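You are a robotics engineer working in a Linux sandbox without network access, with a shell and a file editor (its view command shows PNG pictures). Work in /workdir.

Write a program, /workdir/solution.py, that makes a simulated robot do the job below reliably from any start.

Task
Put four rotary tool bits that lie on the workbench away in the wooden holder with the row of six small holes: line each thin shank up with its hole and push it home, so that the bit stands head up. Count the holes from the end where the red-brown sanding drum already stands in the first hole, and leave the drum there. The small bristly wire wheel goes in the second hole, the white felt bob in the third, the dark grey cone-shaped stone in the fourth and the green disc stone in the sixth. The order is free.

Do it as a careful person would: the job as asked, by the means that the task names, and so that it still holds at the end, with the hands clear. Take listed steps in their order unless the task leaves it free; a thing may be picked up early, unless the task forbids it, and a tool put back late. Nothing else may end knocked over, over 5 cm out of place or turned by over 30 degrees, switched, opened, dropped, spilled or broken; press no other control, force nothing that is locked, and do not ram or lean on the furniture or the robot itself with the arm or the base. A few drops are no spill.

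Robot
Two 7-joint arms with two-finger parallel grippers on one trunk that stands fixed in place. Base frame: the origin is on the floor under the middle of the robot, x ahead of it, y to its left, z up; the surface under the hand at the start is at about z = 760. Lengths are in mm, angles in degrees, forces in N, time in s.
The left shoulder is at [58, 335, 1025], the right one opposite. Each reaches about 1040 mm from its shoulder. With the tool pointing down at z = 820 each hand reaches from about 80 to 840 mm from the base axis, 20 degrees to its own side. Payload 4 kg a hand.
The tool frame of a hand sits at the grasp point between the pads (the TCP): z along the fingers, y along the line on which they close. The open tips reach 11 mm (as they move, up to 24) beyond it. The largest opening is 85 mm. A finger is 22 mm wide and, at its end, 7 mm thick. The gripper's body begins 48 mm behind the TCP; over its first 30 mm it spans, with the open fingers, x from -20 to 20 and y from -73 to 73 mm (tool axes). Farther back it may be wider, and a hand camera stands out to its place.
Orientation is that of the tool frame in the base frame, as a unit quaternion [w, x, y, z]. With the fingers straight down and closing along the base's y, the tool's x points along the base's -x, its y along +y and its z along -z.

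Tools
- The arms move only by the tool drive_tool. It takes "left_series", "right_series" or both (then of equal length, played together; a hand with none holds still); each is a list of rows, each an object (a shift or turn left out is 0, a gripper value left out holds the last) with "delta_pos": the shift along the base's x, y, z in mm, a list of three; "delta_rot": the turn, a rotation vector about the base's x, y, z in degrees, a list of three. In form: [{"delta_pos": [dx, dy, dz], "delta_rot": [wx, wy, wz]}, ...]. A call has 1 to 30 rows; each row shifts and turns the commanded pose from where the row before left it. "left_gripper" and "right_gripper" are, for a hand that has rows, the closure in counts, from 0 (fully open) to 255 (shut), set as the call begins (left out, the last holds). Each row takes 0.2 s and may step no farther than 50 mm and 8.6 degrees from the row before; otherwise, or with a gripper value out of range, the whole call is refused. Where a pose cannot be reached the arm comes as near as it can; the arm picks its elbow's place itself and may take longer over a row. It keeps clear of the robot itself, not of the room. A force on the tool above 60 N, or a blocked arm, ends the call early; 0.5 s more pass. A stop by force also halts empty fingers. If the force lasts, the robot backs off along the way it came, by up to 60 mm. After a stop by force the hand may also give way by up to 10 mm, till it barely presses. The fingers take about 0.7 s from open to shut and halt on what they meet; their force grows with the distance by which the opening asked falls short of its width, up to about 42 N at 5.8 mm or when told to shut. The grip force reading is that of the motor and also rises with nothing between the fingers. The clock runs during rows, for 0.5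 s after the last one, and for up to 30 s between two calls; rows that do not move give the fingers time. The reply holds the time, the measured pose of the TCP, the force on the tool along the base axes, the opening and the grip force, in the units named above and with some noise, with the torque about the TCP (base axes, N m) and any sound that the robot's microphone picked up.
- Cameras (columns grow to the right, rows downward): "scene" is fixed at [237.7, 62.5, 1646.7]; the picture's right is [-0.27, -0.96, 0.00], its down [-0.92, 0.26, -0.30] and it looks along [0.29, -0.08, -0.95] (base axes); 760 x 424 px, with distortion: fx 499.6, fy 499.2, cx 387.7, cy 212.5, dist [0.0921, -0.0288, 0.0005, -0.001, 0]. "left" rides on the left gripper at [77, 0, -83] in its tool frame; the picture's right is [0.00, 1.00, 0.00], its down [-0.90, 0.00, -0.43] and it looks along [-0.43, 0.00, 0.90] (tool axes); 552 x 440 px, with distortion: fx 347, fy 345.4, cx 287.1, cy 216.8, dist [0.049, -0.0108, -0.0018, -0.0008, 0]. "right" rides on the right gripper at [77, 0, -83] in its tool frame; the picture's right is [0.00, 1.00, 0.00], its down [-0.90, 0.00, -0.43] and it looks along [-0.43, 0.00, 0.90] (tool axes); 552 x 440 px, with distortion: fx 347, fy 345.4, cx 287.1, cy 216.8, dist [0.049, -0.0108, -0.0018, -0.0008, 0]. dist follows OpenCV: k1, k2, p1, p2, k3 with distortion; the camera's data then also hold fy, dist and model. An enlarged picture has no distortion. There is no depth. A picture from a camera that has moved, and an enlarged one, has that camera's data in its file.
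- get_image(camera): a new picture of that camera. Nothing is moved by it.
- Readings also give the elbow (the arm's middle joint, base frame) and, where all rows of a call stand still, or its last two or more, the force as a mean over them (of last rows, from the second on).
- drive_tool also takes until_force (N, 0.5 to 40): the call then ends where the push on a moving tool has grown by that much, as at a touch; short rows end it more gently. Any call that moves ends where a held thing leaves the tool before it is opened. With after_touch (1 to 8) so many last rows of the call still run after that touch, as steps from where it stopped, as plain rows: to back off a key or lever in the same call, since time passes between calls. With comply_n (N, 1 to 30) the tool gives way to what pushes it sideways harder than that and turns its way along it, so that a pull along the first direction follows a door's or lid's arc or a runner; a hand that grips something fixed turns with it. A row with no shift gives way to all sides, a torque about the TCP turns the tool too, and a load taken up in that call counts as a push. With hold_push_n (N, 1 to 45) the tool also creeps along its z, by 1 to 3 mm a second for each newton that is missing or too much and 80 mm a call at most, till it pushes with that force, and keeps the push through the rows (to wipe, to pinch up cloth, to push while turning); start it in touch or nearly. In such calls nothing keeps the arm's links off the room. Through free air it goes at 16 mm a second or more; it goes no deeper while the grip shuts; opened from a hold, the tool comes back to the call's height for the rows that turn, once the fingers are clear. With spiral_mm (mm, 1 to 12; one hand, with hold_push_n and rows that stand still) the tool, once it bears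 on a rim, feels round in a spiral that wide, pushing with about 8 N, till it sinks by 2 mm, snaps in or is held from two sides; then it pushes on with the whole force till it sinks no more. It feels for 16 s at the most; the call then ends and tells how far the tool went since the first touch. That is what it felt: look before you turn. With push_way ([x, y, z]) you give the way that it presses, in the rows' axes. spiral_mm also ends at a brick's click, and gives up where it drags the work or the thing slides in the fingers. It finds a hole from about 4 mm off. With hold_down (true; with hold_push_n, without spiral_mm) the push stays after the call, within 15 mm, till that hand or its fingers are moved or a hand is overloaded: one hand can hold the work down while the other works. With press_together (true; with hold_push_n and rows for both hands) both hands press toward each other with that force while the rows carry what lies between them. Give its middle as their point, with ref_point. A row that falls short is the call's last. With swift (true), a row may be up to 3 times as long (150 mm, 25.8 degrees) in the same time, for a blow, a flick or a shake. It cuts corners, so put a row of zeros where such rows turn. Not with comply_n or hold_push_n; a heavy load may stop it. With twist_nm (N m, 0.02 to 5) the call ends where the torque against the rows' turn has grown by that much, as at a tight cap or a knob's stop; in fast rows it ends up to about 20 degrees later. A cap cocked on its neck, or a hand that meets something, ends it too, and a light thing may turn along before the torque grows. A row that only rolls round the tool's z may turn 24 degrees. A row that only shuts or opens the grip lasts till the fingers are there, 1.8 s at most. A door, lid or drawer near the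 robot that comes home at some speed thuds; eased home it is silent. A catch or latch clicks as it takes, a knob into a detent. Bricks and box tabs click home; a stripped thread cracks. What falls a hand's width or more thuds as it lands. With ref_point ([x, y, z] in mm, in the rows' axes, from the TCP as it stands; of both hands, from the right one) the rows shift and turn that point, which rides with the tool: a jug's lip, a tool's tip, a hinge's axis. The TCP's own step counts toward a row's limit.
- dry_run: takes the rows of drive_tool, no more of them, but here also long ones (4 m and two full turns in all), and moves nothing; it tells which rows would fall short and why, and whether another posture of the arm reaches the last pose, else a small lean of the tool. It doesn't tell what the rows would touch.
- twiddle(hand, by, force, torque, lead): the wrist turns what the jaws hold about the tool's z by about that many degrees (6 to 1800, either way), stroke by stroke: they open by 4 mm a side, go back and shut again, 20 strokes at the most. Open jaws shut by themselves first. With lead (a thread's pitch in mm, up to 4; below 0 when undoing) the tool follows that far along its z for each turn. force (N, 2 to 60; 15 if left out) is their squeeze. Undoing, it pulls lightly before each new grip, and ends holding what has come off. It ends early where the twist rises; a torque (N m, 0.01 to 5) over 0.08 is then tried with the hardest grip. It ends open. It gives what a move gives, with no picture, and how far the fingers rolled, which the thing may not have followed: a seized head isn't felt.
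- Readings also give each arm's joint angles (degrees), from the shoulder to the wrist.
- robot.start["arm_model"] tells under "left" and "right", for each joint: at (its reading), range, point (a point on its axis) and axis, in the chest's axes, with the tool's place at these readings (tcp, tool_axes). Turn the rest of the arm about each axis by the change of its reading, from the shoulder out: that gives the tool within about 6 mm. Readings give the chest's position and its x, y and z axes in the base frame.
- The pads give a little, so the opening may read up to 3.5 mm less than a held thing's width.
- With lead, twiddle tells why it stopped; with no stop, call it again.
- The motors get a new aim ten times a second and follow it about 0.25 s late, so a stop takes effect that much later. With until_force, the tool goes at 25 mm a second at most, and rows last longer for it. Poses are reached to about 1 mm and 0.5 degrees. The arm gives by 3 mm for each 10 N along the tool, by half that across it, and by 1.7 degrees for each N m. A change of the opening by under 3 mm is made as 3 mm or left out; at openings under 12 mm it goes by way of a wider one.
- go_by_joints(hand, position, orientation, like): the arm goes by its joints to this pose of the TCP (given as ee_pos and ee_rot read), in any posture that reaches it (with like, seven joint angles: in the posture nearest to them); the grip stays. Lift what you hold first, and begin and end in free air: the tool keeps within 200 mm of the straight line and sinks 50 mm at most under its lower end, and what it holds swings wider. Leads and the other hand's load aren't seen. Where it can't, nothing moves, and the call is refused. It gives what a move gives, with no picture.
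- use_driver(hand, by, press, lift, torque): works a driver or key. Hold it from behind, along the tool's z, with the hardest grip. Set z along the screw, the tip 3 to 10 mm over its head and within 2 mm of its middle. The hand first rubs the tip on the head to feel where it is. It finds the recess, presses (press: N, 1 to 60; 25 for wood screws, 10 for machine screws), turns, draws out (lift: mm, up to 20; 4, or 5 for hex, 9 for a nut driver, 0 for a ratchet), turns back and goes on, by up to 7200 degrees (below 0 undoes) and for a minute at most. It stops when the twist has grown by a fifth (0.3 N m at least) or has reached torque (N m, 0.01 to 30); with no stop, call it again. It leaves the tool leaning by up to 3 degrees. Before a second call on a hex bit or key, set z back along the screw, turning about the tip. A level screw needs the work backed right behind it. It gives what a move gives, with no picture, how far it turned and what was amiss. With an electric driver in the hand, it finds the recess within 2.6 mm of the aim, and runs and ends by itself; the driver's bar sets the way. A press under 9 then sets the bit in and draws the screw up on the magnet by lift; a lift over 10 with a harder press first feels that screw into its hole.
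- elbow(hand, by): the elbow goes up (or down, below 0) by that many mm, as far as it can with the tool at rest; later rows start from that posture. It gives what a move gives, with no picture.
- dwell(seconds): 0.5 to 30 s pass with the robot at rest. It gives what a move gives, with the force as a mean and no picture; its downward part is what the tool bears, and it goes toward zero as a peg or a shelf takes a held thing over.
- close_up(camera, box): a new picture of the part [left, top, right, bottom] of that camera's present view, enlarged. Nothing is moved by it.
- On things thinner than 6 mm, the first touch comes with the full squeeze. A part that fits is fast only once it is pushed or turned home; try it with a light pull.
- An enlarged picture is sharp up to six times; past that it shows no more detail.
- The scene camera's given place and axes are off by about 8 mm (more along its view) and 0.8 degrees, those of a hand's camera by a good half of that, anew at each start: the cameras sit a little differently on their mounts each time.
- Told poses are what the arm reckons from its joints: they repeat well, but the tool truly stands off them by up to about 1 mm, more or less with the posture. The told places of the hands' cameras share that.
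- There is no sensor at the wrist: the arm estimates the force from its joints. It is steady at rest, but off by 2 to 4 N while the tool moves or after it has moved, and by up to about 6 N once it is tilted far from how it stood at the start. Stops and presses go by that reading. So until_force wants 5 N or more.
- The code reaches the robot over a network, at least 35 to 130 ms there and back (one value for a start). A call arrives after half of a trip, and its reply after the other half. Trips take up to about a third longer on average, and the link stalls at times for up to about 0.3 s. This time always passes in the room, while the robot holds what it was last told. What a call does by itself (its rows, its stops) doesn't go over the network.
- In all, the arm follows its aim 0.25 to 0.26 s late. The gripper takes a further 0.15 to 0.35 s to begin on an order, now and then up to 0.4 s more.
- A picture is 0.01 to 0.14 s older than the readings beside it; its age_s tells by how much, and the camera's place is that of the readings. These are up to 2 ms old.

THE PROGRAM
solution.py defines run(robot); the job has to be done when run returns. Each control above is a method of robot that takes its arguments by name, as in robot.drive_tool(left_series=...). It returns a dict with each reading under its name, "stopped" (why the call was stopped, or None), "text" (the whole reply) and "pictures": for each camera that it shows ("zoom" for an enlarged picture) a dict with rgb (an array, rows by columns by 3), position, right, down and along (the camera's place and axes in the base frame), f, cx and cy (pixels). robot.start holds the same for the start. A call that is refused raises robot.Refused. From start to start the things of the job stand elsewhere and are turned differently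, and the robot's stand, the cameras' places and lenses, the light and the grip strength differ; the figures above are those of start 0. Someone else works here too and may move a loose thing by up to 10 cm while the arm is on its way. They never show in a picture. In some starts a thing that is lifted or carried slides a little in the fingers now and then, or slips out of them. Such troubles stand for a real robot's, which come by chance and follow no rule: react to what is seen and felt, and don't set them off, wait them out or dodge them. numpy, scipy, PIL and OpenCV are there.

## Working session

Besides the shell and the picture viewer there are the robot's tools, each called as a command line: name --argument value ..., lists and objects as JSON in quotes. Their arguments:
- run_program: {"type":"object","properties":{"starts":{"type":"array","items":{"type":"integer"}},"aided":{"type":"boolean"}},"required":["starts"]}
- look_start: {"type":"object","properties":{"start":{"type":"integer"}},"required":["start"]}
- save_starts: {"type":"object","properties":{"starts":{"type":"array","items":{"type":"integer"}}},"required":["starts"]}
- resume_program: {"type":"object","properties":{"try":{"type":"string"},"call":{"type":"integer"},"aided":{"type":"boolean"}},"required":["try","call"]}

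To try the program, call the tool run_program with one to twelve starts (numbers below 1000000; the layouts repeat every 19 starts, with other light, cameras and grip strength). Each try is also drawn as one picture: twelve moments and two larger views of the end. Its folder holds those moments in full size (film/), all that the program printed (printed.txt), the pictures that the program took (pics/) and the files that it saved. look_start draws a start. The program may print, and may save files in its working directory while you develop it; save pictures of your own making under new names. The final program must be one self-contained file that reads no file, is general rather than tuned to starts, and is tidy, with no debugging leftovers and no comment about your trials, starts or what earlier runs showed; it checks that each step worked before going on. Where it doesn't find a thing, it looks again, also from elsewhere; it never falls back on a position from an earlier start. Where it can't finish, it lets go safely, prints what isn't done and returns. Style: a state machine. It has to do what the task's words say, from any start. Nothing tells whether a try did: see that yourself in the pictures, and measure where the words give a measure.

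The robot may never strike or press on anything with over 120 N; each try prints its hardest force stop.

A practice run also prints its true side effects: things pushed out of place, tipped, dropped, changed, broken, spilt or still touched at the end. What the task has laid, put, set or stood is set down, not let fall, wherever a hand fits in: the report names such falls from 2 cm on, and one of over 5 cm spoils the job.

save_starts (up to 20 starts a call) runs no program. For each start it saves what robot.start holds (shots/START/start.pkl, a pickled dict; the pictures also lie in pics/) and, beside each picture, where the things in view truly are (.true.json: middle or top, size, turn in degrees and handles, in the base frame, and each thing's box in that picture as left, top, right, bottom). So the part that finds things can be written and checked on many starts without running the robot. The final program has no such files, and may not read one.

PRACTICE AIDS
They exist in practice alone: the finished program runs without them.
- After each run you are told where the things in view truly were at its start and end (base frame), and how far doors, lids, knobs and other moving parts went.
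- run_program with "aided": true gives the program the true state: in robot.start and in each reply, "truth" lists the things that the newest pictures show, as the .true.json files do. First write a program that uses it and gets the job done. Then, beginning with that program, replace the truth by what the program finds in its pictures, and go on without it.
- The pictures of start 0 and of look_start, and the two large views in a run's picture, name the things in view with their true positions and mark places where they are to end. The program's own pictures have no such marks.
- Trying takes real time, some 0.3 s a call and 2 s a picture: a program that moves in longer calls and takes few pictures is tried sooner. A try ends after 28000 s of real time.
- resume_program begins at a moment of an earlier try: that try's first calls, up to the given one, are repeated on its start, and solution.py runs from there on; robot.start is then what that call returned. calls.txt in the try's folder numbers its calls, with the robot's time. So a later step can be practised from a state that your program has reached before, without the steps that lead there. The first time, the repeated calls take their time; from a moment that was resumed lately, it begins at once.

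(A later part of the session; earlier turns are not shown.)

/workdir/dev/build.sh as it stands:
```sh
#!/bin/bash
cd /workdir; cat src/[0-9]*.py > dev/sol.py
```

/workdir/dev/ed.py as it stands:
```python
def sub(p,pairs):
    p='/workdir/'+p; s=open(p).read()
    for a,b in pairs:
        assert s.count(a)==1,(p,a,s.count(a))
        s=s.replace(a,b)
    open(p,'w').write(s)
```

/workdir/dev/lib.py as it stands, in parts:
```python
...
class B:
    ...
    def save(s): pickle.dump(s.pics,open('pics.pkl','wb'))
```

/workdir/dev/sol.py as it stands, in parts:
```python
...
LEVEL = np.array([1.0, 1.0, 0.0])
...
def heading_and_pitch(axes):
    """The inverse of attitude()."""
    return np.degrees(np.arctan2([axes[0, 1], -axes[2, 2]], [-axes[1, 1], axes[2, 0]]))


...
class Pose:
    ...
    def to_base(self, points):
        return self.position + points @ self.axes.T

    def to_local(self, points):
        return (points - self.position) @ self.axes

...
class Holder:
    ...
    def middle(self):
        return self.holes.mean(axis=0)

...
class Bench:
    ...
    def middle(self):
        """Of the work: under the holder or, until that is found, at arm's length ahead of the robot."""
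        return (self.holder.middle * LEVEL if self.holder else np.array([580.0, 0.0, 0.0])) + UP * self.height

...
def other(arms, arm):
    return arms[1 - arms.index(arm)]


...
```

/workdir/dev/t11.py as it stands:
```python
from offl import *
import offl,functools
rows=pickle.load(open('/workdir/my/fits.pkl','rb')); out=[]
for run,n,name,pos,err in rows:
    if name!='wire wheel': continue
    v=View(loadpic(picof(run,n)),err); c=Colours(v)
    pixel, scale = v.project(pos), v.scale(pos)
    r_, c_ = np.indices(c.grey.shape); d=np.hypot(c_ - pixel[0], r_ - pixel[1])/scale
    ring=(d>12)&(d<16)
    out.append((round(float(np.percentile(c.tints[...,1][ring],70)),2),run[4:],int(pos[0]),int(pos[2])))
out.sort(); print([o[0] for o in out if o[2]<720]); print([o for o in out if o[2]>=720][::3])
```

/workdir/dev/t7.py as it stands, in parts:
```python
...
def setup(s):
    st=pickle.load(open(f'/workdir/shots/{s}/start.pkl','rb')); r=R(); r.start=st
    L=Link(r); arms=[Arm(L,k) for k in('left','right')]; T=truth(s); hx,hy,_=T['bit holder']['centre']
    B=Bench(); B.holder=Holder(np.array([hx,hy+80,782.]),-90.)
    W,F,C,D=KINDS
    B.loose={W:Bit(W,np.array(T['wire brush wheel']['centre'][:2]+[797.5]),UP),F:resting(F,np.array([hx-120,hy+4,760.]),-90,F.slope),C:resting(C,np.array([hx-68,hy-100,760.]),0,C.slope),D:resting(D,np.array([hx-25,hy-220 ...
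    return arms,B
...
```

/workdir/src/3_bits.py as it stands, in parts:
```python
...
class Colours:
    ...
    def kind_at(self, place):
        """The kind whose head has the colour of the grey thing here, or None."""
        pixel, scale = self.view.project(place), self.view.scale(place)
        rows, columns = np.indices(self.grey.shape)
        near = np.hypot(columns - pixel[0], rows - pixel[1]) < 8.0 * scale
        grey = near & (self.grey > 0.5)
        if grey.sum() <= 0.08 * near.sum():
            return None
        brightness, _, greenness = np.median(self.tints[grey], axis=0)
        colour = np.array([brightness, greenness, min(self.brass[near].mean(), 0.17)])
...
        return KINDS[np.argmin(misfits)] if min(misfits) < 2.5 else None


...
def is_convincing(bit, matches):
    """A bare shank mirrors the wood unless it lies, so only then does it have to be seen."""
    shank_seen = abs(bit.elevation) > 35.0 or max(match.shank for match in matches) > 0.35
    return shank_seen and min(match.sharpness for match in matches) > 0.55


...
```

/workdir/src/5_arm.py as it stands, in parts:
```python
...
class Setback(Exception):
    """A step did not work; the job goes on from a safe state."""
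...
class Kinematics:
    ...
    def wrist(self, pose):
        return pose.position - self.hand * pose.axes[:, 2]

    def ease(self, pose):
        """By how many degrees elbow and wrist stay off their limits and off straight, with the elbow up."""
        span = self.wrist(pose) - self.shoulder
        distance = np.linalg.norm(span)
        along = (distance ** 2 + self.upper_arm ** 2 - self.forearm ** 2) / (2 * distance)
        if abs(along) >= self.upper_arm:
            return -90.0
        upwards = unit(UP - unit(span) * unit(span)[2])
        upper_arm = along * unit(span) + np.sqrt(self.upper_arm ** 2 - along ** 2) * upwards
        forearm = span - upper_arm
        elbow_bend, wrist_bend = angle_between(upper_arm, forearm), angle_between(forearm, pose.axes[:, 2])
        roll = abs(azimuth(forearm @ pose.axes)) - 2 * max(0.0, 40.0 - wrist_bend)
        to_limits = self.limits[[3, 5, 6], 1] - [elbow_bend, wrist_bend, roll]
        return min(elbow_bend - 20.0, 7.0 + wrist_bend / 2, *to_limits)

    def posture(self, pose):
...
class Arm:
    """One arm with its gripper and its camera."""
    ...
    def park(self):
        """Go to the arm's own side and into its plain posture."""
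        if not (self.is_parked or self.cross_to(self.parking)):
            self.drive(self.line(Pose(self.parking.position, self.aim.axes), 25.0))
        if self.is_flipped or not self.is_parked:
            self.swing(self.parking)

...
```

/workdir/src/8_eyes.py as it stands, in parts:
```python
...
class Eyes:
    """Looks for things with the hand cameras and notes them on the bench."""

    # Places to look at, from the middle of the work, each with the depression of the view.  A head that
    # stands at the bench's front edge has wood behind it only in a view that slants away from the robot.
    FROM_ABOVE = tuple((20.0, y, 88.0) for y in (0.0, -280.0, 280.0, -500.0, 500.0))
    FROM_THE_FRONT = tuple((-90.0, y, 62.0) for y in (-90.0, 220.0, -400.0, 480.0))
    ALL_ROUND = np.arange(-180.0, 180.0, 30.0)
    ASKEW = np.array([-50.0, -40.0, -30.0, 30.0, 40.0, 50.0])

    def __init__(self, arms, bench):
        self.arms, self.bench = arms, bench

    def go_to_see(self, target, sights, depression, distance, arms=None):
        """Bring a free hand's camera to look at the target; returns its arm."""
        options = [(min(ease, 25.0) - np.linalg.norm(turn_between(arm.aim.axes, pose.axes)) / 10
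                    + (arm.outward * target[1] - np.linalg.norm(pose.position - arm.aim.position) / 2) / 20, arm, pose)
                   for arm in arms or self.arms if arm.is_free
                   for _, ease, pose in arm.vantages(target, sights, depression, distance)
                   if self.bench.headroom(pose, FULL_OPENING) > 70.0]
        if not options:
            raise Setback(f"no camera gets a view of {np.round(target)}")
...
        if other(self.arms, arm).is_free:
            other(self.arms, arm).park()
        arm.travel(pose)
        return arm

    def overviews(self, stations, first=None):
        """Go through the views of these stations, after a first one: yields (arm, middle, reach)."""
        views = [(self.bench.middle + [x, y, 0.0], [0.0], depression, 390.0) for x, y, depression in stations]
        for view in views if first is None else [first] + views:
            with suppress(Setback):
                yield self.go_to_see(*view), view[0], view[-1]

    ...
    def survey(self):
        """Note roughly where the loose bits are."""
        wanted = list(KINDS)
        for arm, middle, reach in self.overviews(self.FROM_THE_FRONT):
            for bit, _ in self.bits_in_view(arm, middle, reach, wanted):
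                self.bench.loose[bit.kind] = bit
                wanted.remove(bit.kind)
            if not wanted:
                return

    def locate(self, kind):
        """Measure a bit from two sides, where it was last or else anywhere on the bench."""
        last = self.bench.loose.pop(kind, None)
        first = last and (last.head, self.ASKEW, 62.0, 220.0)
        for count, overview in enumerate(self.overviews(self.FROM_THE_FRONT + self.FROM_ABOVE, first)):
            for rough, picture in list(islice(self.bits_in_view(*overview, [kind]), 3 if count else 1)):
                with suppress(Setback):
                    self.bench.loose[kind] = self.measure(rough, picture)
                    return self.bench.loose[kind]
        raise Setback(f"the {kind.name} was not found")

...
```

```bash
cd /workdir/dev; python - <<'EOF'
from ed import sub
sub('src/5_arm.py',[('''        return min(elbow_bend - 20.0, 7.0 + wrist_bend / 2, *to_limits)
''','''        to_other_arm = np.linalg.norm((self.wrist(pose) - self.shoulder * [1.0, -1.0, 1.0]) * LEVEL)
        return min(elbow_bend - 20.0, 7.0 + wrist_bend / 2, (to_other_arm - 220.0) / 5, *to_limits)
'''),
('''"""By how many degrees elbow and wrist stay off their limits and off straight, with the elbow up."""''',
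 '''"""By how many degrees elbow and wrist stay off their limits and off straight, with the elbow up.
        Nearness to the other arm's shoulder counts likewise."""''')])
sub('src/8_eyes.py',[('''        if not options:
            raise Setback(f"no camera gets a view of {np.round(target)}")
        _, arm, pose = max(options, key=itemgetter(0))
        if other(self.arms, arm).is_free:
            other(self.arms, arm).park()
        arm.travel(pose)
        return arm
''','''        for _, arm, pose in sorted(options, key=itemgetter(0), reverse=True)[:3]:
            if other(self.arms, arm).is_free:
                other(self.arms, arm).park()
            with suppress(Setback):
                arm.travel(pose)
                return arm
        raise Setback(f"no camera gets a view of {np.round(target)}")
'''),
('''    FROM_THE_FRONT = tuple((-90.0, y, 62.0) for y in (-90.0, 220.0, -400.0, 480.0))
''','''    FROM_THE_FRONT = tuple((x, y, 58.0) for x in (-120.0, -180.0) for y in (-90.0, 220.0, -400.0, 480.0))
'''),
('''[0.0], depression, 390.0) for x, y, depression in stations]''','''[0.0, -25.0, 25.0], depression, 420.0)
                 for x, y, depression in stations]''')])
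sub('src/3_bits.py',[('''        near = np.hypot(columns - pixel[0], rows - pixel[1]) < 8.0 * scale
        grey = near & (self.grey > 0.5)
        if grey.sum() <= 0.08 * near.sum():
            return None
''','''        distance = np.hypot(columns - pixel[0], rows - pixel[1]) / scale
        near, around = distance < 8.0, abs(distance - 14.0) < 2.0
        grey, rust = near & (self.grey > 0.5), around & (self.tints[..., 1] > 0.35)
        if grey.sum() <= 0.08 * near.sum() or rust.sum() > 0.18 * around.sum():
            return None
'''),('''"""The kind whose head has the colour of the grey thing here, or None."""''','''"""The kind whose head has the colour of the grey thing here; None for a bare spot on rusty steel."""'''),
("for match in matches) > 0.55","for match in matches) > 0.62")])
EOF
bash build.sh; sed -i 's/out.append((round(float(np.percentile(c.tints\[...,1\]\[ring\],70)),2)/out.append((round(float((c.tints[...,1][ring]>0.35).mean()),2)/' t11.py; python t11.py
cat > t17.py <<'EOF'
from t7 import *
def cover(s,stations):
    arms,B=setup(s); E=Eyes(arms,B); cur={}
    def travel(self,pose): self.aim=pose; cur['p']=pose
    Arm.travel=travel; Arm.park=lambda self:setattr(self,'aim',self.parking)
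    for a in arms: a.park()
    X,Y=np.meshgrid(np.arange(-238,130,8.),np.arange(-450,520,8.),indexing='ij'); P=B.middle+np.stack([X,Y,X*0+37],-1); C=np.zeros(X.shape,int); info=[]
    for i,(arm,mid,reach) in enumerate(E.overviews(stations)):
        p=cur['p']; cam=Pose(p.to_base(arm.mount.position),p.axes@arm.mount.axes); l=cam.to_local(P); px=347*l[...,:2]/l[...,2:]+[287,217]
        ok=(px[...,0]>12)&(px[...,0]<540)&(px[...,1]>12)&(px[...,1]<430)&(np.abs(P-mid)[...,:2].max(-1)<reach)
        ok&=~((px[...,1]>260)&(np.abs(px[...,0]-287)>90))&(px[...,1]<380)
        ground=P+(P-cam.position)*(37/(cam.position[2]-P[...,2:])); ok&=ground[...,0]>B.middle[0]-243+14
        C+=ok; info.append(f"{arm.side[0]}{np.round(heading_and_pitch(p.axes)).astype(int).tolist()}e{arm.kinematics.ease(p):.0f}")
    print(s,B.middle[:2],' '.join(info),'uncovered %.2f'%(C==0).mean()); return C
ims=[]
for s in (0,12,3,1,10,18):
    ims.append(np.hstack([np.pad(np.clip(cover(s,st)*70,0,255)[::-1,::-1],1,constant_values=255) for st in (Eyes.FROM_THE_FRONT[:4],Eyes.FROM_THE_FRONT[4:],Eyes.FROM_ABOVE)]))
im=np.vstack(ims).astype(np.uint8); Image.fromarray(im).resize((im.shape[1]*3,im.shape[0]*3),0).save('/workdir/my/m.png')
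EOF
python t17.py
```

```text
[0.0, 0.0, 0.0, 0.0, 0.0, 0.0, 0.0, 0.0, 0.0, 0.0, 0.0, 0.0, 0.0, 0.0, 0.0, 0.0, 0.0, 0.0, 0.0, 0.0, 0.0, 0.0, 0.0, 0.0, 0.0, 0.0, 0.0, 0.0, 0.0, 0.0, 0.0, 0.0, 0.0, 0.0, 0.0, 0.0, 0.0, 0.0, 0.0, 0.0, 0.0, 0.0, 0.0, 0.0, 0.0, 0.0, 0.0, 0.0, 0.0, 0.0, 0.0, 0.0, 0.0, 0.0, 0.0, 0.0, 0.0, 0.0, 0.0, 0.0, 0.0, 0.0, 0.0, 0.0, 0.0, 0.0, 0.0, 0.0, 0.0, 0.0, 0.0, 0.0, 0.0, 0.0, 0.0, 0.0, 0.0, 0.0]
[(0.04, 'start14', 804, 778), (0.13, 'start22', 917, 779), (0.18, 'start22', 912, 781), (0.18, 'start22', 913, 780), (0.19, 'start22', 913, 780), (0.2, 'start22', 918, 765), (0.2, 'start22', 919, 764), (0.21, 'start22', 919, 765), (0.22, 'start22', 919, 764)]
0 [640. 100.] l[0, 48]e25 l[-155, 86]e31 r[-155, 96]e28 l[-25, 48]e42 uncovered 0.26
0 [640. 100.] l[0, 48]e25 l[-155, 86]e33 r[-155, 112]e26 l[-25, 48]e38 uncovered 0.34
0 [640. 100.] l[0, 78]e40 r[0, 78]e43 l[0, 78]e43 r[0, 78]e43 l[0, 78]e38 uncovered 0.12
12 [640.   0.] r[0, 48]e14 l[25, 48]e23 r[-155, 112]e38 l[-25, 48]e28 uncovered 0.19
12 [640.   0.] r[0, 48]e14 l[25, 48]e22 r[-155, 112]e32 l[-25, 48]e26 uncovered 0.29
12 [640.   0.] r[0, 78]e27 r[0, 78]e43 l[0, 78]e43 r[0, 78]e43 l[0, 78]e43 uncovered 0.12
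3 [590. 100.] l[0, 48]e25 l[-155, 86]e32 r[-155, 96]e30 l[-25, 48]e39 uncovered 0.26
3 [590. 100.] l[0, 48]e27 l[-155, 86]e28 r[-155, 96]e25 l[-25, 48]e35 uncovered 0.40
3 [590. 100.] l[0, 78]e43 r[0, 78]e42 l[0, 78]e41 r[0, 78]e41 l[0, 78]e42 uncovered 0.12
1 [590.   0.] r[0, 48]e14 l[25, 48]e22 r[-155, 112]e33 l[-25, 48]e27 uncovered 0.19
1 [590.   0.] r[0, 48]e16 l[25, 48]e22 r[-155, 112]e28 l[-25, 48]e27 uncovered 0.29
1 [590.   0.] l[0, 78]e37 r[0, 78]e41 l[0, 78]e41 r[0, 78]e43 l[0, 78]e43 uncovered 0.12
10 [540.  50.] r[0, 48]e23 l[-155, 112]e29 r[-155, 112]e25 l[-25, 48]e35 uncovered 0.04
10 [540.  50.] r[0, 48]e26 l[25, 48]e17 r[-155, 86]e23 l[-25, 48]e34 uncovered 0.45
10 [540.  50.] l[0, 78]e43 r[0, 78]e41 l[0, 78]e40 r[0, 78]e41 l[0, 78]e42 uncovered 0.12
18 [540. 100.] l[0, 48]e26 l[-155, 86]e29 r[-155, 96]e26 l[-25, 48]e36 uncovered 0.26
18 [540. 100.] l[0, 48]e30 l[25, 48]e10 r[155, 96]e24 l[-25, 48]e31 uncovered 0.41
18 [540. 100.] l[0, 78]e43 r[0, 78]e41 l[0, 78]e40 r[0, 78]e41 l[0, 78]e43 uncovered 0.12
```

View /workdir/my/m.png

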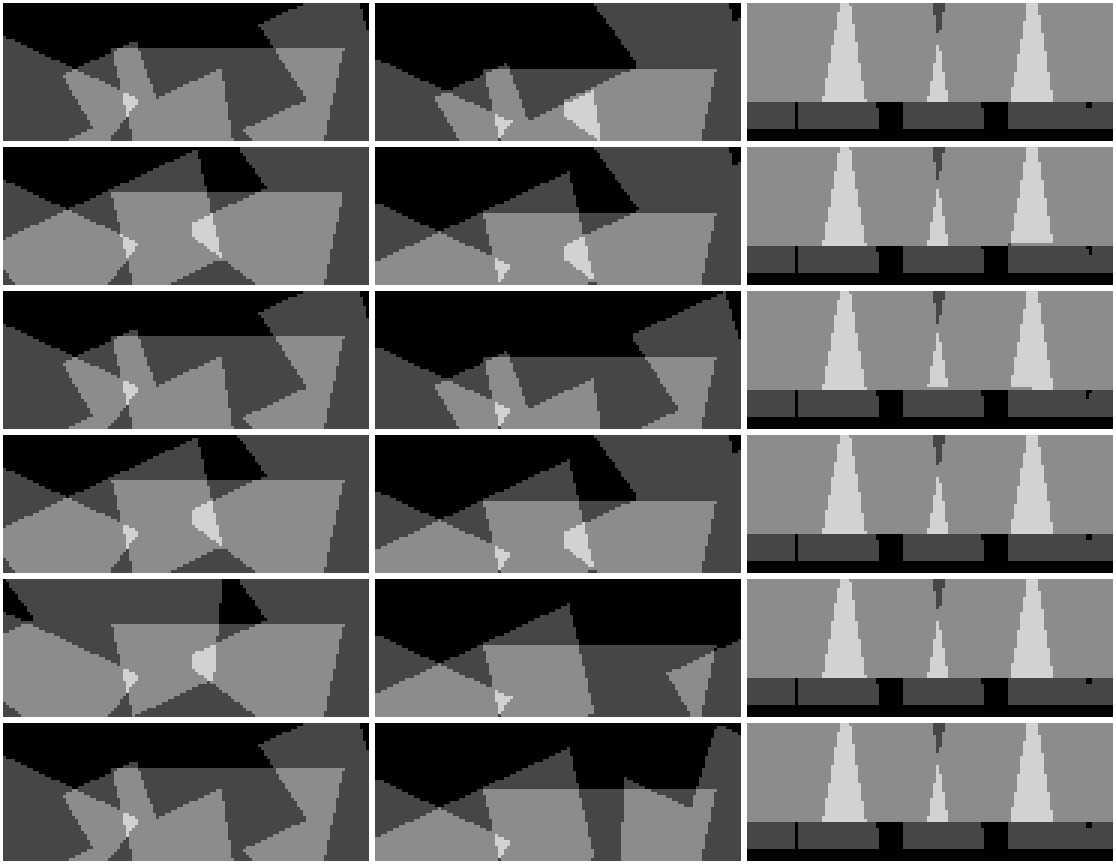

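```bash
cd /workdir/dev; python - <<'EOF'
from ed import sub
sub('src/8_eyes.py',[('''    FROM_THE_FRONT = tuple((x, y, 58.0) for x in (-120.0, -180.0) for y in (-90.0, 220.0, -400.0, 480.0))
''','''    FROM_THE_FRONT = tuple((-85.0, y, 58.0) for y in (-90.0, 220.0, -400.0, 480.0))
    ALONG_THE_EDGE = tuple((-170.0, y, 55.0) for y in (50.0, 330.0, -240.0))
    EVERYWHERE = FROM_THE_FRONT + FROM_ABOVE + ALONG_THE_EDGE
'''),
("in self.overviews(self.FROM_THE_FRONT):","in self.overviews(self.EVERYWHERE):"),
("self.overviews(self.FROM_THE_FRONT + self.FROM_ABOVE, first)","self.overviews(self.EVERYWHERE, first)")])
sub('src/3_bits.py',[("rust.sum() > 0.18 *","rust.sum() > 0.08 *")])
sub('dev/t17.py',[("(Eyes.FROM_THE_FRONT[:4],Eyes.FROM_THE_FRONT[4:],Eyes.FROM_ABOVE)","(Eyes.FROM_THE_FRONT[:2],Eyes.FROM_THE_FRONT,Eyes.ALONG_THE_EDGE)"),("(0,12,3,1,10,18)","(0,2,12,3,6,1,10,18)")])
EOF
bash build.sh; python t17.py | cut -c1-100 | awk 'NR%3==2'
```

```text
0 [640. 100.] l[0, 48]e26 l[25, 48]e11 r[-155, 96]e28 l[-25, 48]e43 uncovered 0.16
2 [640.  50.] r[0, 48]e23 l[155, 112]e33 r[-155, 96]e36 l[-25, 48]e37 uncovered 0.07
12 [640.   0.] r[0, 48]e15 l[25, 48]e25 r[25, 48]e17 l[-25, 48]e29 uncovered 0.22
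3 [590. 100.] l[0, 48]e25 l[-155, 86]e31 r[-155, 96]e29 l[-25, 48]e41 uncovered 0.21
6 [590.  50.] r[0, 48]e21 l[155, 112]e31 r[-155, 96]e38 l[-25, 48]e36 uncovered 0.07
1 [590.   0.] r[0, 48]e14 l[25, 48]e23 r[-155, 112]e36 l[-25, 48]e27 uncovered 0.16
10 [540.  50.] r[0, 48]e22 l[155, 112]e25 r[-155, 112]e28 l[-25, 48]e35 uncovered 0.07
18 [540. 100.] l[0, 48]e25 l[-155, 86]e33 r[-155, 112]e25 l[-25, 48]e38 uncovered 0.20
```

View /workdir/my/m.png

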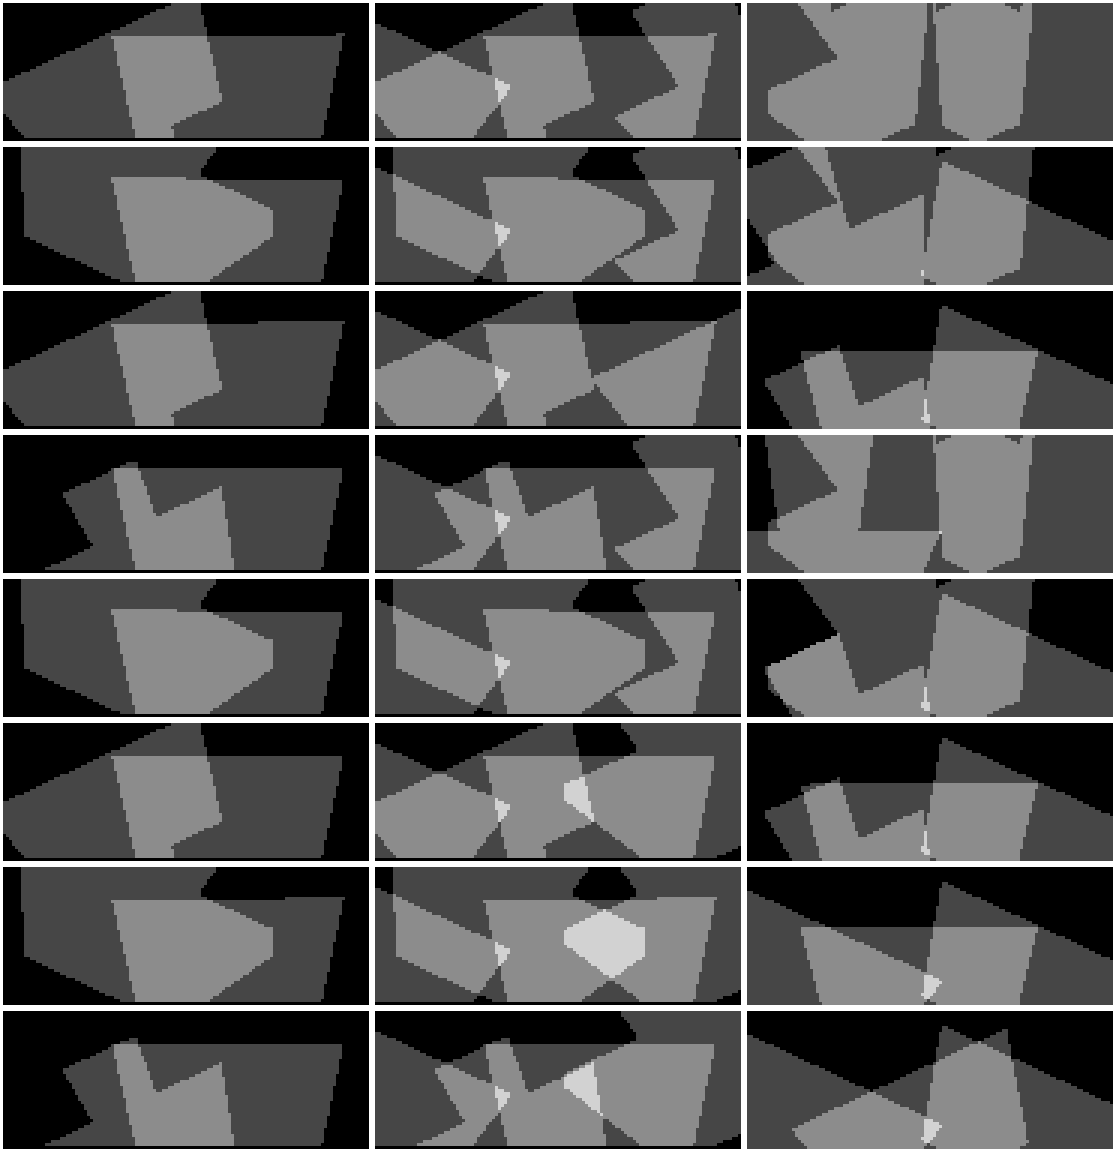

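```bash
cd /workdir; ls; cat dev/cfg.py; cat dev/build.sh; wc -l src/*; cat dev/stub.py
```

```text
dev
my
pics
runs
shots
solution.py
src
start0
SEED=0
TROUBLES=['near','far','top','relay']
HEIGHT=(70,110)
#!/bin/bash
cd /workdir; cat src/[0-9]*.py > dev/sol.py
  120 src/1_base.py
  180 src/2_view.py
  254 src/3_bits.py
  322 src/5_arm.py
  122 src/6_room.py
  152 src/7_plan.py
  170 src/8_eyes.py
  314 src/9_job.py
 1634 total
import sys; sys.path.insert(0,'/workdir/dev')
import wrap
from sol import run
```

```bash
cd /workdir; cat src/1_base.py src/2_view.py
```

```text
"""Put four rotary tool bits away in their wooden holder.

The hand cameras find the holder and are calibrated on its holes.  Each bit is then taken by
its head, turned upright and held over its hole, where the other hand looks at shank and hole
from two sides.  The bit is lined up, pushed home, let go and looked at again.

Lengths are in mm, angles in degrees, forces in N; places are in the base frame.
"""
from collections import Counter
from contextlib import suppress
from dataclasses import dataclass
from functools import lru_cache
from itertools import combinations, islice, permutations, product
from operator import itemgetter

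import cv2
import numpy as np
from scipy import ndimage, optimize
from scipy.spatial.transform import Rotation

UP = np.array([0.0, 0.0, 1.0])
LEVEL = np.array([1.0, 1.0, 0.0])
BENCH_Z = 760.0

HOLDER_SIZE = np.array([210.0, 50.0, 22.0])
HOLE_COUNT = 6
HOLE_PITCH = 32.0
HOLE_DEPTH = 17.0
SHANK_RADIUS = 1.6

FINGERTIP = 24.0
PAD_HALF_WIDTH = 11.0
FULL_OPENING = 85.0
SHUT = 255          # the gripper's counts

BENCH_GAP = 1.0     # under the fingertips as they take a lying bit
HOVER = 11.0        # of a shank's tip over its hole while it is lined up
LIFT = 80.0         # from where a bit is taken or left to where the hand moves on
TRAVEL_Z = BENCH_Z + 125.0
SWING_Z = BENCH_Z + 250.0


# ---------------------------------------------------------------------------- geometry

def unit(vector):
    return vector / np.linalg.norm(vector, axis=-1, keepdims=True)


def bearing(degrees):
    """The level unit vector at this angle from the base's x."""
    angle = np.radians(degrees)
    return np.stack([np.cos(angle), np.sin(angle), np.zeros_like(angle)], axis=-1)


def azimuth(vector):
    return float(np.degrees(np.arctan2(vector[1], vector[0])))


def wrapped(angle):
    return (angle + 180.0) % 360.0 - 180.0


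def angle_between(first, second):
    return float(np.degrees(np.arccos(np.clip(unit(first) @ unit(second), -1.0, 1.0))))


def capped(vector, length):
    return vector * min(1.0, length / (np.linalg.norm(vector) + 1e-9))


def turn(rotation_vector):
    return Rotation.from_rotvec(rotation_vector, degrees=True).as_matrix()


def turn_between(start, end):
    """The rotation vector that takes one set of axes to another."""
    return Rotation.from_matrix(end @ start.T).as_rotvec(degrees=True)


def axes_about(z):
    """Some set of axes with this z."""
    x = unit(np.cross(np.eye(3)[np.argmin(np.abs(z))], z))
    return np.column_stack([x, np.cross(z, x), z])


def attitude(heading, pitch):
    """Tool axes with level jaws: at pitch 0 the fingers point along the heading with the camera
    on top, at 90 they point down, and beyond that back against the heading."""
    cos, sin = np.cos(np.radians(pitch)), np.sin(np.radians(pitch))
    z = cos * bearing(heading) - sin * UP
    x = sin * bearing(heading) + cos * UP
    return np.column_stack([x, np.cross(z, x), z])


def heading_and_pitch(axes):
    """The inverse of attitude()."""
    return np.degrees(np.arctan2([axes[0, 1], -axes[2, 2]], [-axes[1, 1], axes[2, 0]]))


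@dataclass
class Pose:
    position: np.ndarray
    axes: np.ndarray

    def to_base(self, points):
        return self.position + points @ self.axes.T

    def to_local(self, points):
        return (points - self.position) @ self.axes

    def shifted(self, shift):
        return Pose(self.position + shift, self.axes)

    def raised_to(self, height):
        return self.shifted(UP * max(0.0, height - self.position[2]))

    def is_near(self, other, shift=4.0, angle=2.0):
        return (np.linalg.norm(self.position - other.position) < shift
                and np.linalg.norm(turn_between(self.axes, other.axes)) < angle)


# ---------------------------------------------------------------------------- pictures

class View:
    """A picture without distortion, and the camera that took it."""

    def __init__(self, picture, mount_error):
        told = np.column_stack([picture["right"], picture["down"], picture["along"]])
        self.told = Pose(np.array(picture["position"], float), told)
        self.camera = corrected(self.told, mount_error)
        self.focal = float(picture["f"])
        self.middle = np.array([picture["cx"], picture["cy"]], float)
        self.rgb = np.asarray(picture["rgb"], np.float32)
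        self.log = np.log(cv2.GaussianBlur(self.rgb, (0, 0), 0.8) + 8.0)

    def project(self, points):
        local = self.camera.to_local(points)
        return self.middle + self.focal * local[..., :2] / np.maximum(local[..., 2:], 1.0)

    def ray(self, pixel):
        local = np.append((np.asarray(pixel) - self.middle) / self.focal, 1.0)
        return unit(self.camera.axes @ local)

    def on_level(self, pixel, height):
        ray = self.ray(pixel)
        return self.camera.position + ray * (height - self.camera.position[2]) / ray[2]

    def scale(self, point):
        """Pixels to the mm at this point."""
        return self.focal / self.camera.to_local(point)[2]

    def shows(self, points, border=3.0):
        pixels = self.project(points)
        size = np.array(self.rgb.shape[1::-1])
        return np.all((pixels >= border) & (pixels <= size - 1 - border), axis=-1)

    def sample(self, image, points):
        """An image of this view's size, read off where the points appear."""
        pixels = self.project(points).astype(np.float32)
        flat = pixels.reshape(-1, 2)
        padded = np.pad(flat, ((0, -len(flat) % 1024), (0, 0))).reshape(-1, 1024, 2)
        values = cv2.remap(image, padded, None, cv2.INTER_LINEAR, borderMode=cv2.BORDER_REPLICATE)
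        values = values.reshape((-1,) + image.shape[2:])[:len(flat)]
        return values.reshape(pixels.shape[:-1] + image.shape[2:])


def corrected(camera, mount_error):
    """The camera's pose with its mount's error (shift, then turn, in its own axes) applied."""
    return Pose(camera.to_base(mount_error[:3]), camera.axes @ turn(mount_error[3:]))


def level_grid(centre, reach, step):
    ticks = np.arange(-reach, reach + step / 2, step)
    x, y = np.meshgrid(ticks, ticks, indexing="ij")
    return centre + np.stack([x, y, np.zeros_like(x)], axis=-1)


def dark_spots(view, centre, reach):
    """The middles of hole-sized dark spots on the level of `centre`, within `reach` of it."""
    step = max(0.25, reach / 400.0)
    grid = level_grid(centre, reach + 6.0, step)
    red = view.sample(view.log[..., 0].copy(), grid)
    smooth = cv2.GaussianBlur(red, (0, 0), 0.8 / step)
    offsets = np.round(bearing(np.arange(0, 360, 30))[:, :2] * 5.0 / step).astype(int)
    around = np.min([np.roll(smooth, offset, (0, 1)) for offset in offsets], axis=0)
    contrast = around - smooth
    peaks = (contrast == ndimage.maximum_filter(contrast, int(8 / step))) & (contrast > 0.15)
    edge = int(6.0 / step)
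    inner = np.zeros_like(peaks)
    inner[edge:-edge, edge:-edge] = True
    spots = []
    for i, j in np.argwhere(peaks & inner & view.shows(grid, 4.0 * view.scale(centre))):
        window = np.s_[i - edge + 1:i + edge, j - edge + 1:j + edge]
        darkness = (around[i, j] - red[window]) / contrast[i, j]
        weight = np.clip((darkness - 0.25) / 0.3, 0.0, 1.0)
        weight *= np.linalg.norm(grid[window] - grid[i, j], axis=-1) < 4.2
        if 7.0 < weight.sum() * step ** 2 < 40.0:
            spots.append(np.tensordot(weight, grid[window], 2) / weight.sum())
    return np.array(spots).reshape(-1, 3)


# ---------------------------------------------------------------------------- the holder

@dataclass
class Holder:
    first_hole: np.ndarray
    direction: float

    @property
    def holes(self):
        steps = HOLE_PITCH * np.arange(HOLE_COUNT)[:, None]
        return self.first_hole + steps * bearing(self.direction)

    @property
    def middle(self):
        return self.holes.mean(axis=0)

    @property
    def bench_z(self):
        return self.first_hole[2] - HOLDER_SIZE[2]


def fit_holder(indices, spots):
    """The holder whose holes of these indices lie nearest to the spots."""
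    steps = HOLE_PITCH * np.asarray(indices, float)
    direction = azimuth((steps - steps.mean()) @ (spots - spots.mean(axis=0)))
    return Holder(spots.mean(axis=0) - steps.mean() * bearing(direction), direction)


def hole_rows(spots, indices):
    """Each row of these spots that is spaced like the holes with these indices."""
    parts = (np.array(indices) - indices[0]) / (indices[-1] - indices[0])
    for first, last in permutations(spots, 2):
        if abs(np.linalg.norm(last - first) / (HOLE_PITCH * (indices[-1] - indices[0])) - 1.0) < 0.1:
            distances = np.linalg.norm((first + np.outer(parts, last - first))[:, None] - spots, axis=-1)
            if distances.min(axis=1).max() < 2.0:
                yield spots[distances.argmin(axis=1)]


def find_holder(view, centre, reach, standing, last):
    """The holder as a row of dark spots and the heads of the bits that stand in it; None if it is
    not seen.  One hole may be covered; where that leaves no row, the heads alone give its direction."""
    spots, empty = dark_spots(view, centre, reach), empty_holes(standing)
    for count in (len(empty), len(empty) - 1):
        if count > 1:
            holders = [fit_holder(indices, row) for indices in combinations(empty, count)
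                       for row in hole_rows(spots, indices)]
        else:
            holders = [Holder(spot - HOLE_PITCH * index * bearing(direction), direction)
                       for spot, index, direction in product(spots, empty, last.direction + np.arange(-45.0, 45.1, 0.5))
                       if np.linalg.norm(spot - last.holes[index]) < 150.0]
        marks = [min(head_contrast(view, holder, kind) for kind in standing) for holder in holders]
        if max(marks, default=0.0) > 0.25:
            return holders[np.argmax(marks)]
    return None


def empty_holes(standing):
    return sorted(set(range(HOLE_COUNT)) - {kind.hole for kind in standing})


def head_contrast(view, holder, kind):
    """How much the place of a standing head differs in colour from the holder's wood."""
    head = holder.holes[kind.hole] + kind.seated_height * UP + 0.7 * kind.radius * bearing(np.arange(0, 360, 10))
    if not view.shows(head).all():
        return 0.0
    sideways = bearing(holder.direction + 90.0)
    wood = np.concatenate([holder.holes + 17.0 * sideways, holder.holes - 17.0 * sideways])
    difference = view.sample(view.log, head) - np.median(view.sample(view.log, wood), axis=0)
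    return float(np.minimum(np.abs(difference).max(axis=-1), 1.0).mean())


def calibrate(sightings, holder):
    """Fit the holder and each camera's mount error to sightings of the holes.

    A sighting is (side, view, hole index, pixel).  Returns the holder, the errors by side and
    the largest miss in mm.
    """
    sides = sorted({sighting[0] for sighting in sightings})

    def unpack(values):
        errors = dict(zip(sides, values[4:].reshape(-1, 6)))
        return Holder(values[:3], values[3]), errors

    def misses(values):
        fitted, errors = unpack(values)
        holes, result = fitted.holes, []
        for side, view, index, pixel in sightings:
            local = corrected(view.told, errors[side]).to_local(holes[index])
            result.append(local[:2] - (pixel - view.middle) / view.focal * local[2])
        return np.ravel(result)

    def residuals(values):
        prior = values[4:].reshape(-1, 6) / [3.0, 3.0, 7.0, 0.4, 0.4, 0.4]
        return np.concatenate([misses(values) / 0.4, prior.ravel()])

    start = np.concatenate([holder.first_hole, [holder.direction], np.zeros(6 * len(sides))])
    values = optimize.least_squares(residuals, start).x
    return *unpack(values), float(np.abs(misses(values)).max())
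```

```bash
cd /workdir; cat src/3_bits.py
```

```text
# ---------------------------------------------------------------------------- the bits

@dataclass(frozen=True)
class Kind:
    name: str
    hole: int
    reach: float      # from the shank's tip to the widest part of the head
    profile: tuple    # the head's outline as (height over its widest part, radius)
    slope: float      # of the axis when the bit lies on its side
    colour: tuple     # the head's brightness and greenness against the wood, and its share of brass

    @property
    def radius(self):
        return max(radius for _, radius in self.profile)

    def head_height(self, elevation):
        """Over the bench, when the bit touches it with its axis rising by this much."""
        cos, sin = np.cos(np.radians(elevation)), np.sin(np.radians(elevation))
        return max(self.reach * sin, *(radius * cos - height * sin for height, radius in self.profile))

    @property
    def seated_height(self):
        """Of the head over the holder."""
        return self.reach - HOLE_DEPTH


DRUM = Kind("sanding drum", 0, 36.0, ((-7.0, 6.5), (7.0, 6.5)), 0.0, ())
KINDS = (
    Kind("wire wheel", 1, 37.5, ((-3.0, 4.0), (-1.0, 9.5), (1.0, 9.5), (1.5, 4.0)), 12.0, (-0.6, -0.02, 0.17)),
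    Kind("felt bob", 2, 35.5, ((-4.5, 6.5), (4.5, 6.5)), 0.0, (0.35, 0.0, 0.0)),
    Kind("cone stone", 3, 42.0, ((-1.5, 8.0), (1.5, 8.0), (8.5, 3.5)), 9.0, (-0.7, 0.0, 0.0)),
    Kind("disc stone", 5, 36.0, ((-2.0, 9.75), (2.0, 9.75)), 14.0, (-0.3, 0.08, 0.0)),
)


@dataclass
class Bit:
    kind: Kind
    head: np.ndarray
    axis: np.ndarray    # from the tip to the head

    @property
    def tip(self):
        return self.head - self.kind.reach * self.axis

    @property
    def elevation(self):
        return 90.0 - angle_between(self.axis, UP)

    @property
    def pose(self):
        return Pose(self.head, axes_about(self.axis))

    def at_rest(self, spot):
        """The bit as it truly rests with its head over this spot, if it was seen nearly upright or lying."""
        kind, height = self.kind, self.head[2] - spot[2]
        if abs(self.elevation) > 60.0 and height < kind.head_height(-90.0) + 5.0:
            return resting(kind, spot, 0.0, -90.0)
        if abs(self.elevation) > 60.0:
            return resting(kind, spot, 0.0, 90.0) if height > kind.reach - 4.0 else Bit(kind, self.head, UP)
        if abs(self.elevation - kind.slope) < 14.0 and abs(height - kind.head_height(kind.slope)) < 4.0:
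            return resting(kind, spot, azimuth(self.axis), kind.slope)
        return self

    def outline(self, profile):
        """Points on the rings of a profile about the bit's axis."""
        ring = bearing(np.arange(0.0, 360.0, 15.0))
        return self.pose.to_base(np.concatenate([radius * ring + height * UP for height, radius in profile]))

    def seen_from(self, pose):
        return Bit(self.kind, pose.to_local(self.head), self.axis @ pose.axes)

    def carried_by(self, pose):
        return Bit(self.kind, pose.to_base(self.head), pose.axes @ self.axis)


def resting(kind, spot, direction, elevation):
    return Bit(kind, spot + kind.head_height(elevation) * UP, attitude(direction, -elevation)[:, 2])


def seated(kind, holder):
    return Bit(kind, holder.holes[kind.hole] + kind.seated_height * UP, UP)


class Colours:
    """A picture's brightness, redness and greenness against the wood in it (brightness: the lighter wood)."""

    def __init__(self, view):
        self.view = view
        red, green, blue = np.moveaxis(view.log, -1, 0)
        tints = np.stack([(red + green + blue) / 3, red - blue, green - 0.54 * red - 0.46 * blue], axis=-1)
        wooden = np.abs(tints[..., 1] - np.percentile(tints[..., 1], 70)) < 0.1
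        self.tints = tints - np.median(tints[wooden], axis=0)
        self.tints[..., 0] -= np.percentile(self.tints[self.tints[..., 1] > -0.28, 0], 75)
        self.grey = np.clip((-self.tints[..., 1] - 0.13) / 0.12, 0.0, 1.0)
        self.brass = np.clip((self.tints[..., 1] - 0.15) / 0.1, 0.0, 1.0)

    def unlike_wood(self, scale):
        """Grey things and bristles, with the gaps and the brass among these filled in."""
        gap = round_mask(0.7 * scale)
        streaks = cv2.morphologyEx(self.tints[..., 0].copy(), cv2.MORPH_BLACKHAT, gap)
        bristles = np.clip((streaks - 0.08) / 0.08, 0.0, 1.0)
        hub = np.minimum(self.brass, cv2.dilate(self.grey, round_mask(4.5 * scale)))
        return cv2.morphologyEx(np.max([self.grey, bristles, hub], axis=0), cv2.MORPH_CLOSE, gap)

    def blobs(self, centre, reach):
        """Where grey things of a head's size appear on the level of `centre`, the plainest first."""
        grid = level_grid(centre, reach, 2.0)
        shown = self.view.shows(grid)
        grey = self.view.sample(self.unlike_wood(self.view.scale(centre)), grid) * shown
        around = round_mask(11.0) - np.pad(round_mask(8.0), 3)
        contrast = (cv2.filter2D(grey, -1, round_mask(3.0) / round_mask(3.0).sum())
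                    - 1.5 * cv2.filter2D(grey, -1, around / around.sum()))
        peaks = (contrast == ndimage.maximum_filter(contrast, 11)) & (contrast > 0.3) & shown
        return grid[peaks][np.argsort(-contrast[peaks])]

    def kind_at(self, place):
        """The kind whose head has the colour of the grey thing here; None for a bare spot on rusty steel."""
        pixel, scale = self.view.project(place), self.view.scale(place)
        rows, columns = np.indices(self.grey.shape)
        distance = np.hypot(columns - pixel[0], rows - pixel[1]) / scale
        near, around = distance < 8.0, abs(distance - 14.0) < 2.0
        grey, rust = near & (self.grey > 0.5), around & (self.tints[..., 1] > 0.35)
        if grey.sum() <= 0.08 * near.sum() or rust.sum() > 0.08 * around.sum():
            return None
        brightness, _, greenness = np.median(self.tints[grey], axis=0)
        colour = np.array([brightness, greenness, min(self.brass[near].mean(), 0.17)])
        misfits = [np.linalg.norm((colour - kind.colour) / [0.35, 0.025, 0.06]) for kind in KINDS]
        return KINDS[np.argmin(misfits)] if min(misfits) < 2.5 else None


def round_mask(radius):
    ticks = np.arange(-round(radius), round(radius) + 1)
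    return (np.hypot(*np.meshgrid(ticks, ticks)) <= radius + 0.3).astype(np.uint8)


@dataclass
class Match:
    score: float        # how much of the picture the outline explains
    sharpness: float    # how plainly the head stands out, up to 1
    shank: float        # the share of the shank that is seen
    ray: np.ndarray     # from the camera to the head


class Matcher:
    """Lays the outline of a bit over a picture, within `slack` mm of a place."""

    DETAIL = 2.0    # pixels to the mm
    BORDER = 6

    def __init__(self, colours, place, slack):
        self.view, self.place = colours.view, place
        self.zoom = self.DETAIL / self.view.scale(place)
        self.slack = int(self.DETAIL * slack)
        self.half = self.slack + int(self.DETAIL * 70.0)
        corner = self.half - self.zoom * self.view.project(place)
        grey = cv2.GaussianBlur(colours.unlike_wood(self.view.scale(place)), (0, 0), 0.4 / self.zoom)
        self.grey = cv2.warpAffine(grey, np.column_stack([self.zoom * np.eye(2), corner]), (2 * self.half + 1,) * 2)

    def match(self, kind, axis):
        bit, middle = Bit(kind, self.place, axis), self.view.project(self.place)
        parts = [self.zoom * (self.view.project(bit.outline(profile)) - middle)
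                 for profile in (kind.profile, ((0.0, SHANK_RADIUS), (-kind.reach, SHANK_RADIUS)))]
        low = np.floor(np.vstack(parts).min(axis=0)).astype(int) - self.BORDER
        high = np.ceil(np.vstack(parts).max(axis=0)).astype(int) + self.BORDER
        head, shank = (filled(part - low, high - low) for part in parts)
        whole = np.maximum(head, shank)
        border = cv2.dilate(whole, round_mask(self.BORDER - 1)) - whole
        first, last = self.half + low - self.slack, self.half + high + self.slack
        window = self.grey[first[1]:last[1], first[0]:last[0]]
        _, best, _, (x, y) = cv2.minMaxLoc(cv2.matchTemplate(window, 2 * whole - border, cv2.TM_CCORR))
        covered = window[y:y + head.shape[0], x:x + head.shape[1]]
        return Match(score=best - 0.7 * head.sum() - 0.3 * whole.sum(),
                     sharpness=np.average(covered, weights=head) - np.average(covered, weights=border),
                     shank=np.average(covered, weights=whole - head + 1e-6),
                     ray=self.view.ray(middle + (np.array([x, y]) - self.slack) / self.zoom))


def filled(points, size):
    canvas = np.zeros(size[::-1], np.uint8)
    cv2.fillConvexPoly(canvas, cv2.convexHull(np.round(16 * points).astype(np.int32)), 255, cv2.LINE_AA, 4)
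    return canvas.astype(np.float32) / 255


def crossing(views, rays, guess):
    """The point nearest to the rays; along a lone ray, the one nearest to the guess."""
    matrix, vector = 1e-4 * np.eye(3), 1e-4 * guess
    for view, ray in zip(views, rays):
        across = np.eye(3) - np.outer(ray, ray)
        matrix, vector = matrix + across, vector + across @ view.camera.position
    return np.linalg.solve(matrix, vector)


def fit_bit(kind, pictures, guess, slack):
    """The bit that best explains these pictures' colours, and its match in each."""
    heights = np.linspace(-1.0, 1.0, 250)[:, None]
    axes = np.sqrt(1 - heights ** 2) * bearing(137.508 * np.arange(len(heights))) + heights * UP
    bit = Bit(kind, guess, UP)
    for step in np.radians([4.0, 2.0, 1.0, 0.5]):
        matchers = [Matcher(colours, bit.head, slack) for colours in pictures]
        axis, matches = max(((axis, [matcher.match(kind, axis) for matcher in matchers]) for axis in axes),
                            key=lambda trial: sum(match.score for match in trial[1]))
        head = crossing([colours.view for colours in pictures], [match.ray for match in matches], bit.head)
        bit, slack = Bit(kind, head, axis), 4.0
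        axes = unit(level_grid(UP, 3 * step, step).reshape(-1, 3)) @ bit.pose.axes.T
    return bit, matches


def is_convincing(bit, matches):
    """A bare shank mirrors the wood unless it lies, so only then does it have to be seen."""
    shank_seen = abs(bit.elevation) > 35.0 or max(match.shank for match in matches) > 0.35
    return shank_seen and min(match.sharpness for match in matches) > 0.62


# ---------------------------------------------------------------------------- shank and hole

def shank_plane(view, bit, stretch):
    """The normal of the plane through the camera and the shank, which is sought near that of `bit`
    over this stretch below the head; and how plainly both its edges are seen, up to 1."""
    step, reach, swing = 0.1, 9.0, 0.45
    across = unit(np.cross(bit.axis, bit.head - view.camera.position))
    depths = np.arange(*stretch, 0.25)
    offsets = np.arange(-reach - SHANK_RADIUS, reach + SHANK_RADIUS + step / 2, step)
    width = round(2 * SHANK_RADIUS / step)

    def point(depth, offset):
        return bit.head - depth[..., None] * bit.axis + offset[..., None] * across

    def evidence(slope):
        strip = view.sample(view.log, point(depths[:, None], offsets + slope * depths[:, None]))
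        change = ndimage.gaussian_filter(strip, (6.0, 1.0, 0.0), order=(0, 1, 0)) / step
        edges = np.linalg.norm(change, axis=-1)
        edges = edges / (edges + 0.25)
        return np.sqrt(edges[:, :-width] * edges[:, width:]).mean(axis=0)

    slopes = np.arange(-swing, swing, 0.01)
    table = ndimage.gaussian_filter(np.array([evidence(slope) for slope in slopes]), 0.7)
    row, column = np.unravel_index(table.argmax(), table.shape)
    peak = np.maximum(table - 0.9 * table.max(), 0.0)
    labels, _ = ndimage.label(peak)
    row, column = ndimage.center_of_mass(peak, labels, labels[row, column])
    ends = np.array(stretch)
    line = point(ends, column * step - reach + (row * 0.01 - swing) * ends) - view.camera.position
    return unit(np.cross(*line)), float(table.max())


def bit_over_hole(bit, hole, normals, misses):
    """The bit whose axis lies in two planes that pass the hole at these distances."""
    axis = unit(np.cross(*normals))
    axis *= np.sign(axis @ bit.axis)
    through = hole + np.linalg.solve(np.vstack([*normals, UP]), [*misses, 0.0])
    return Bit(bit.kind, through + axis * ((bit.head - through) @ axis), axis)
```

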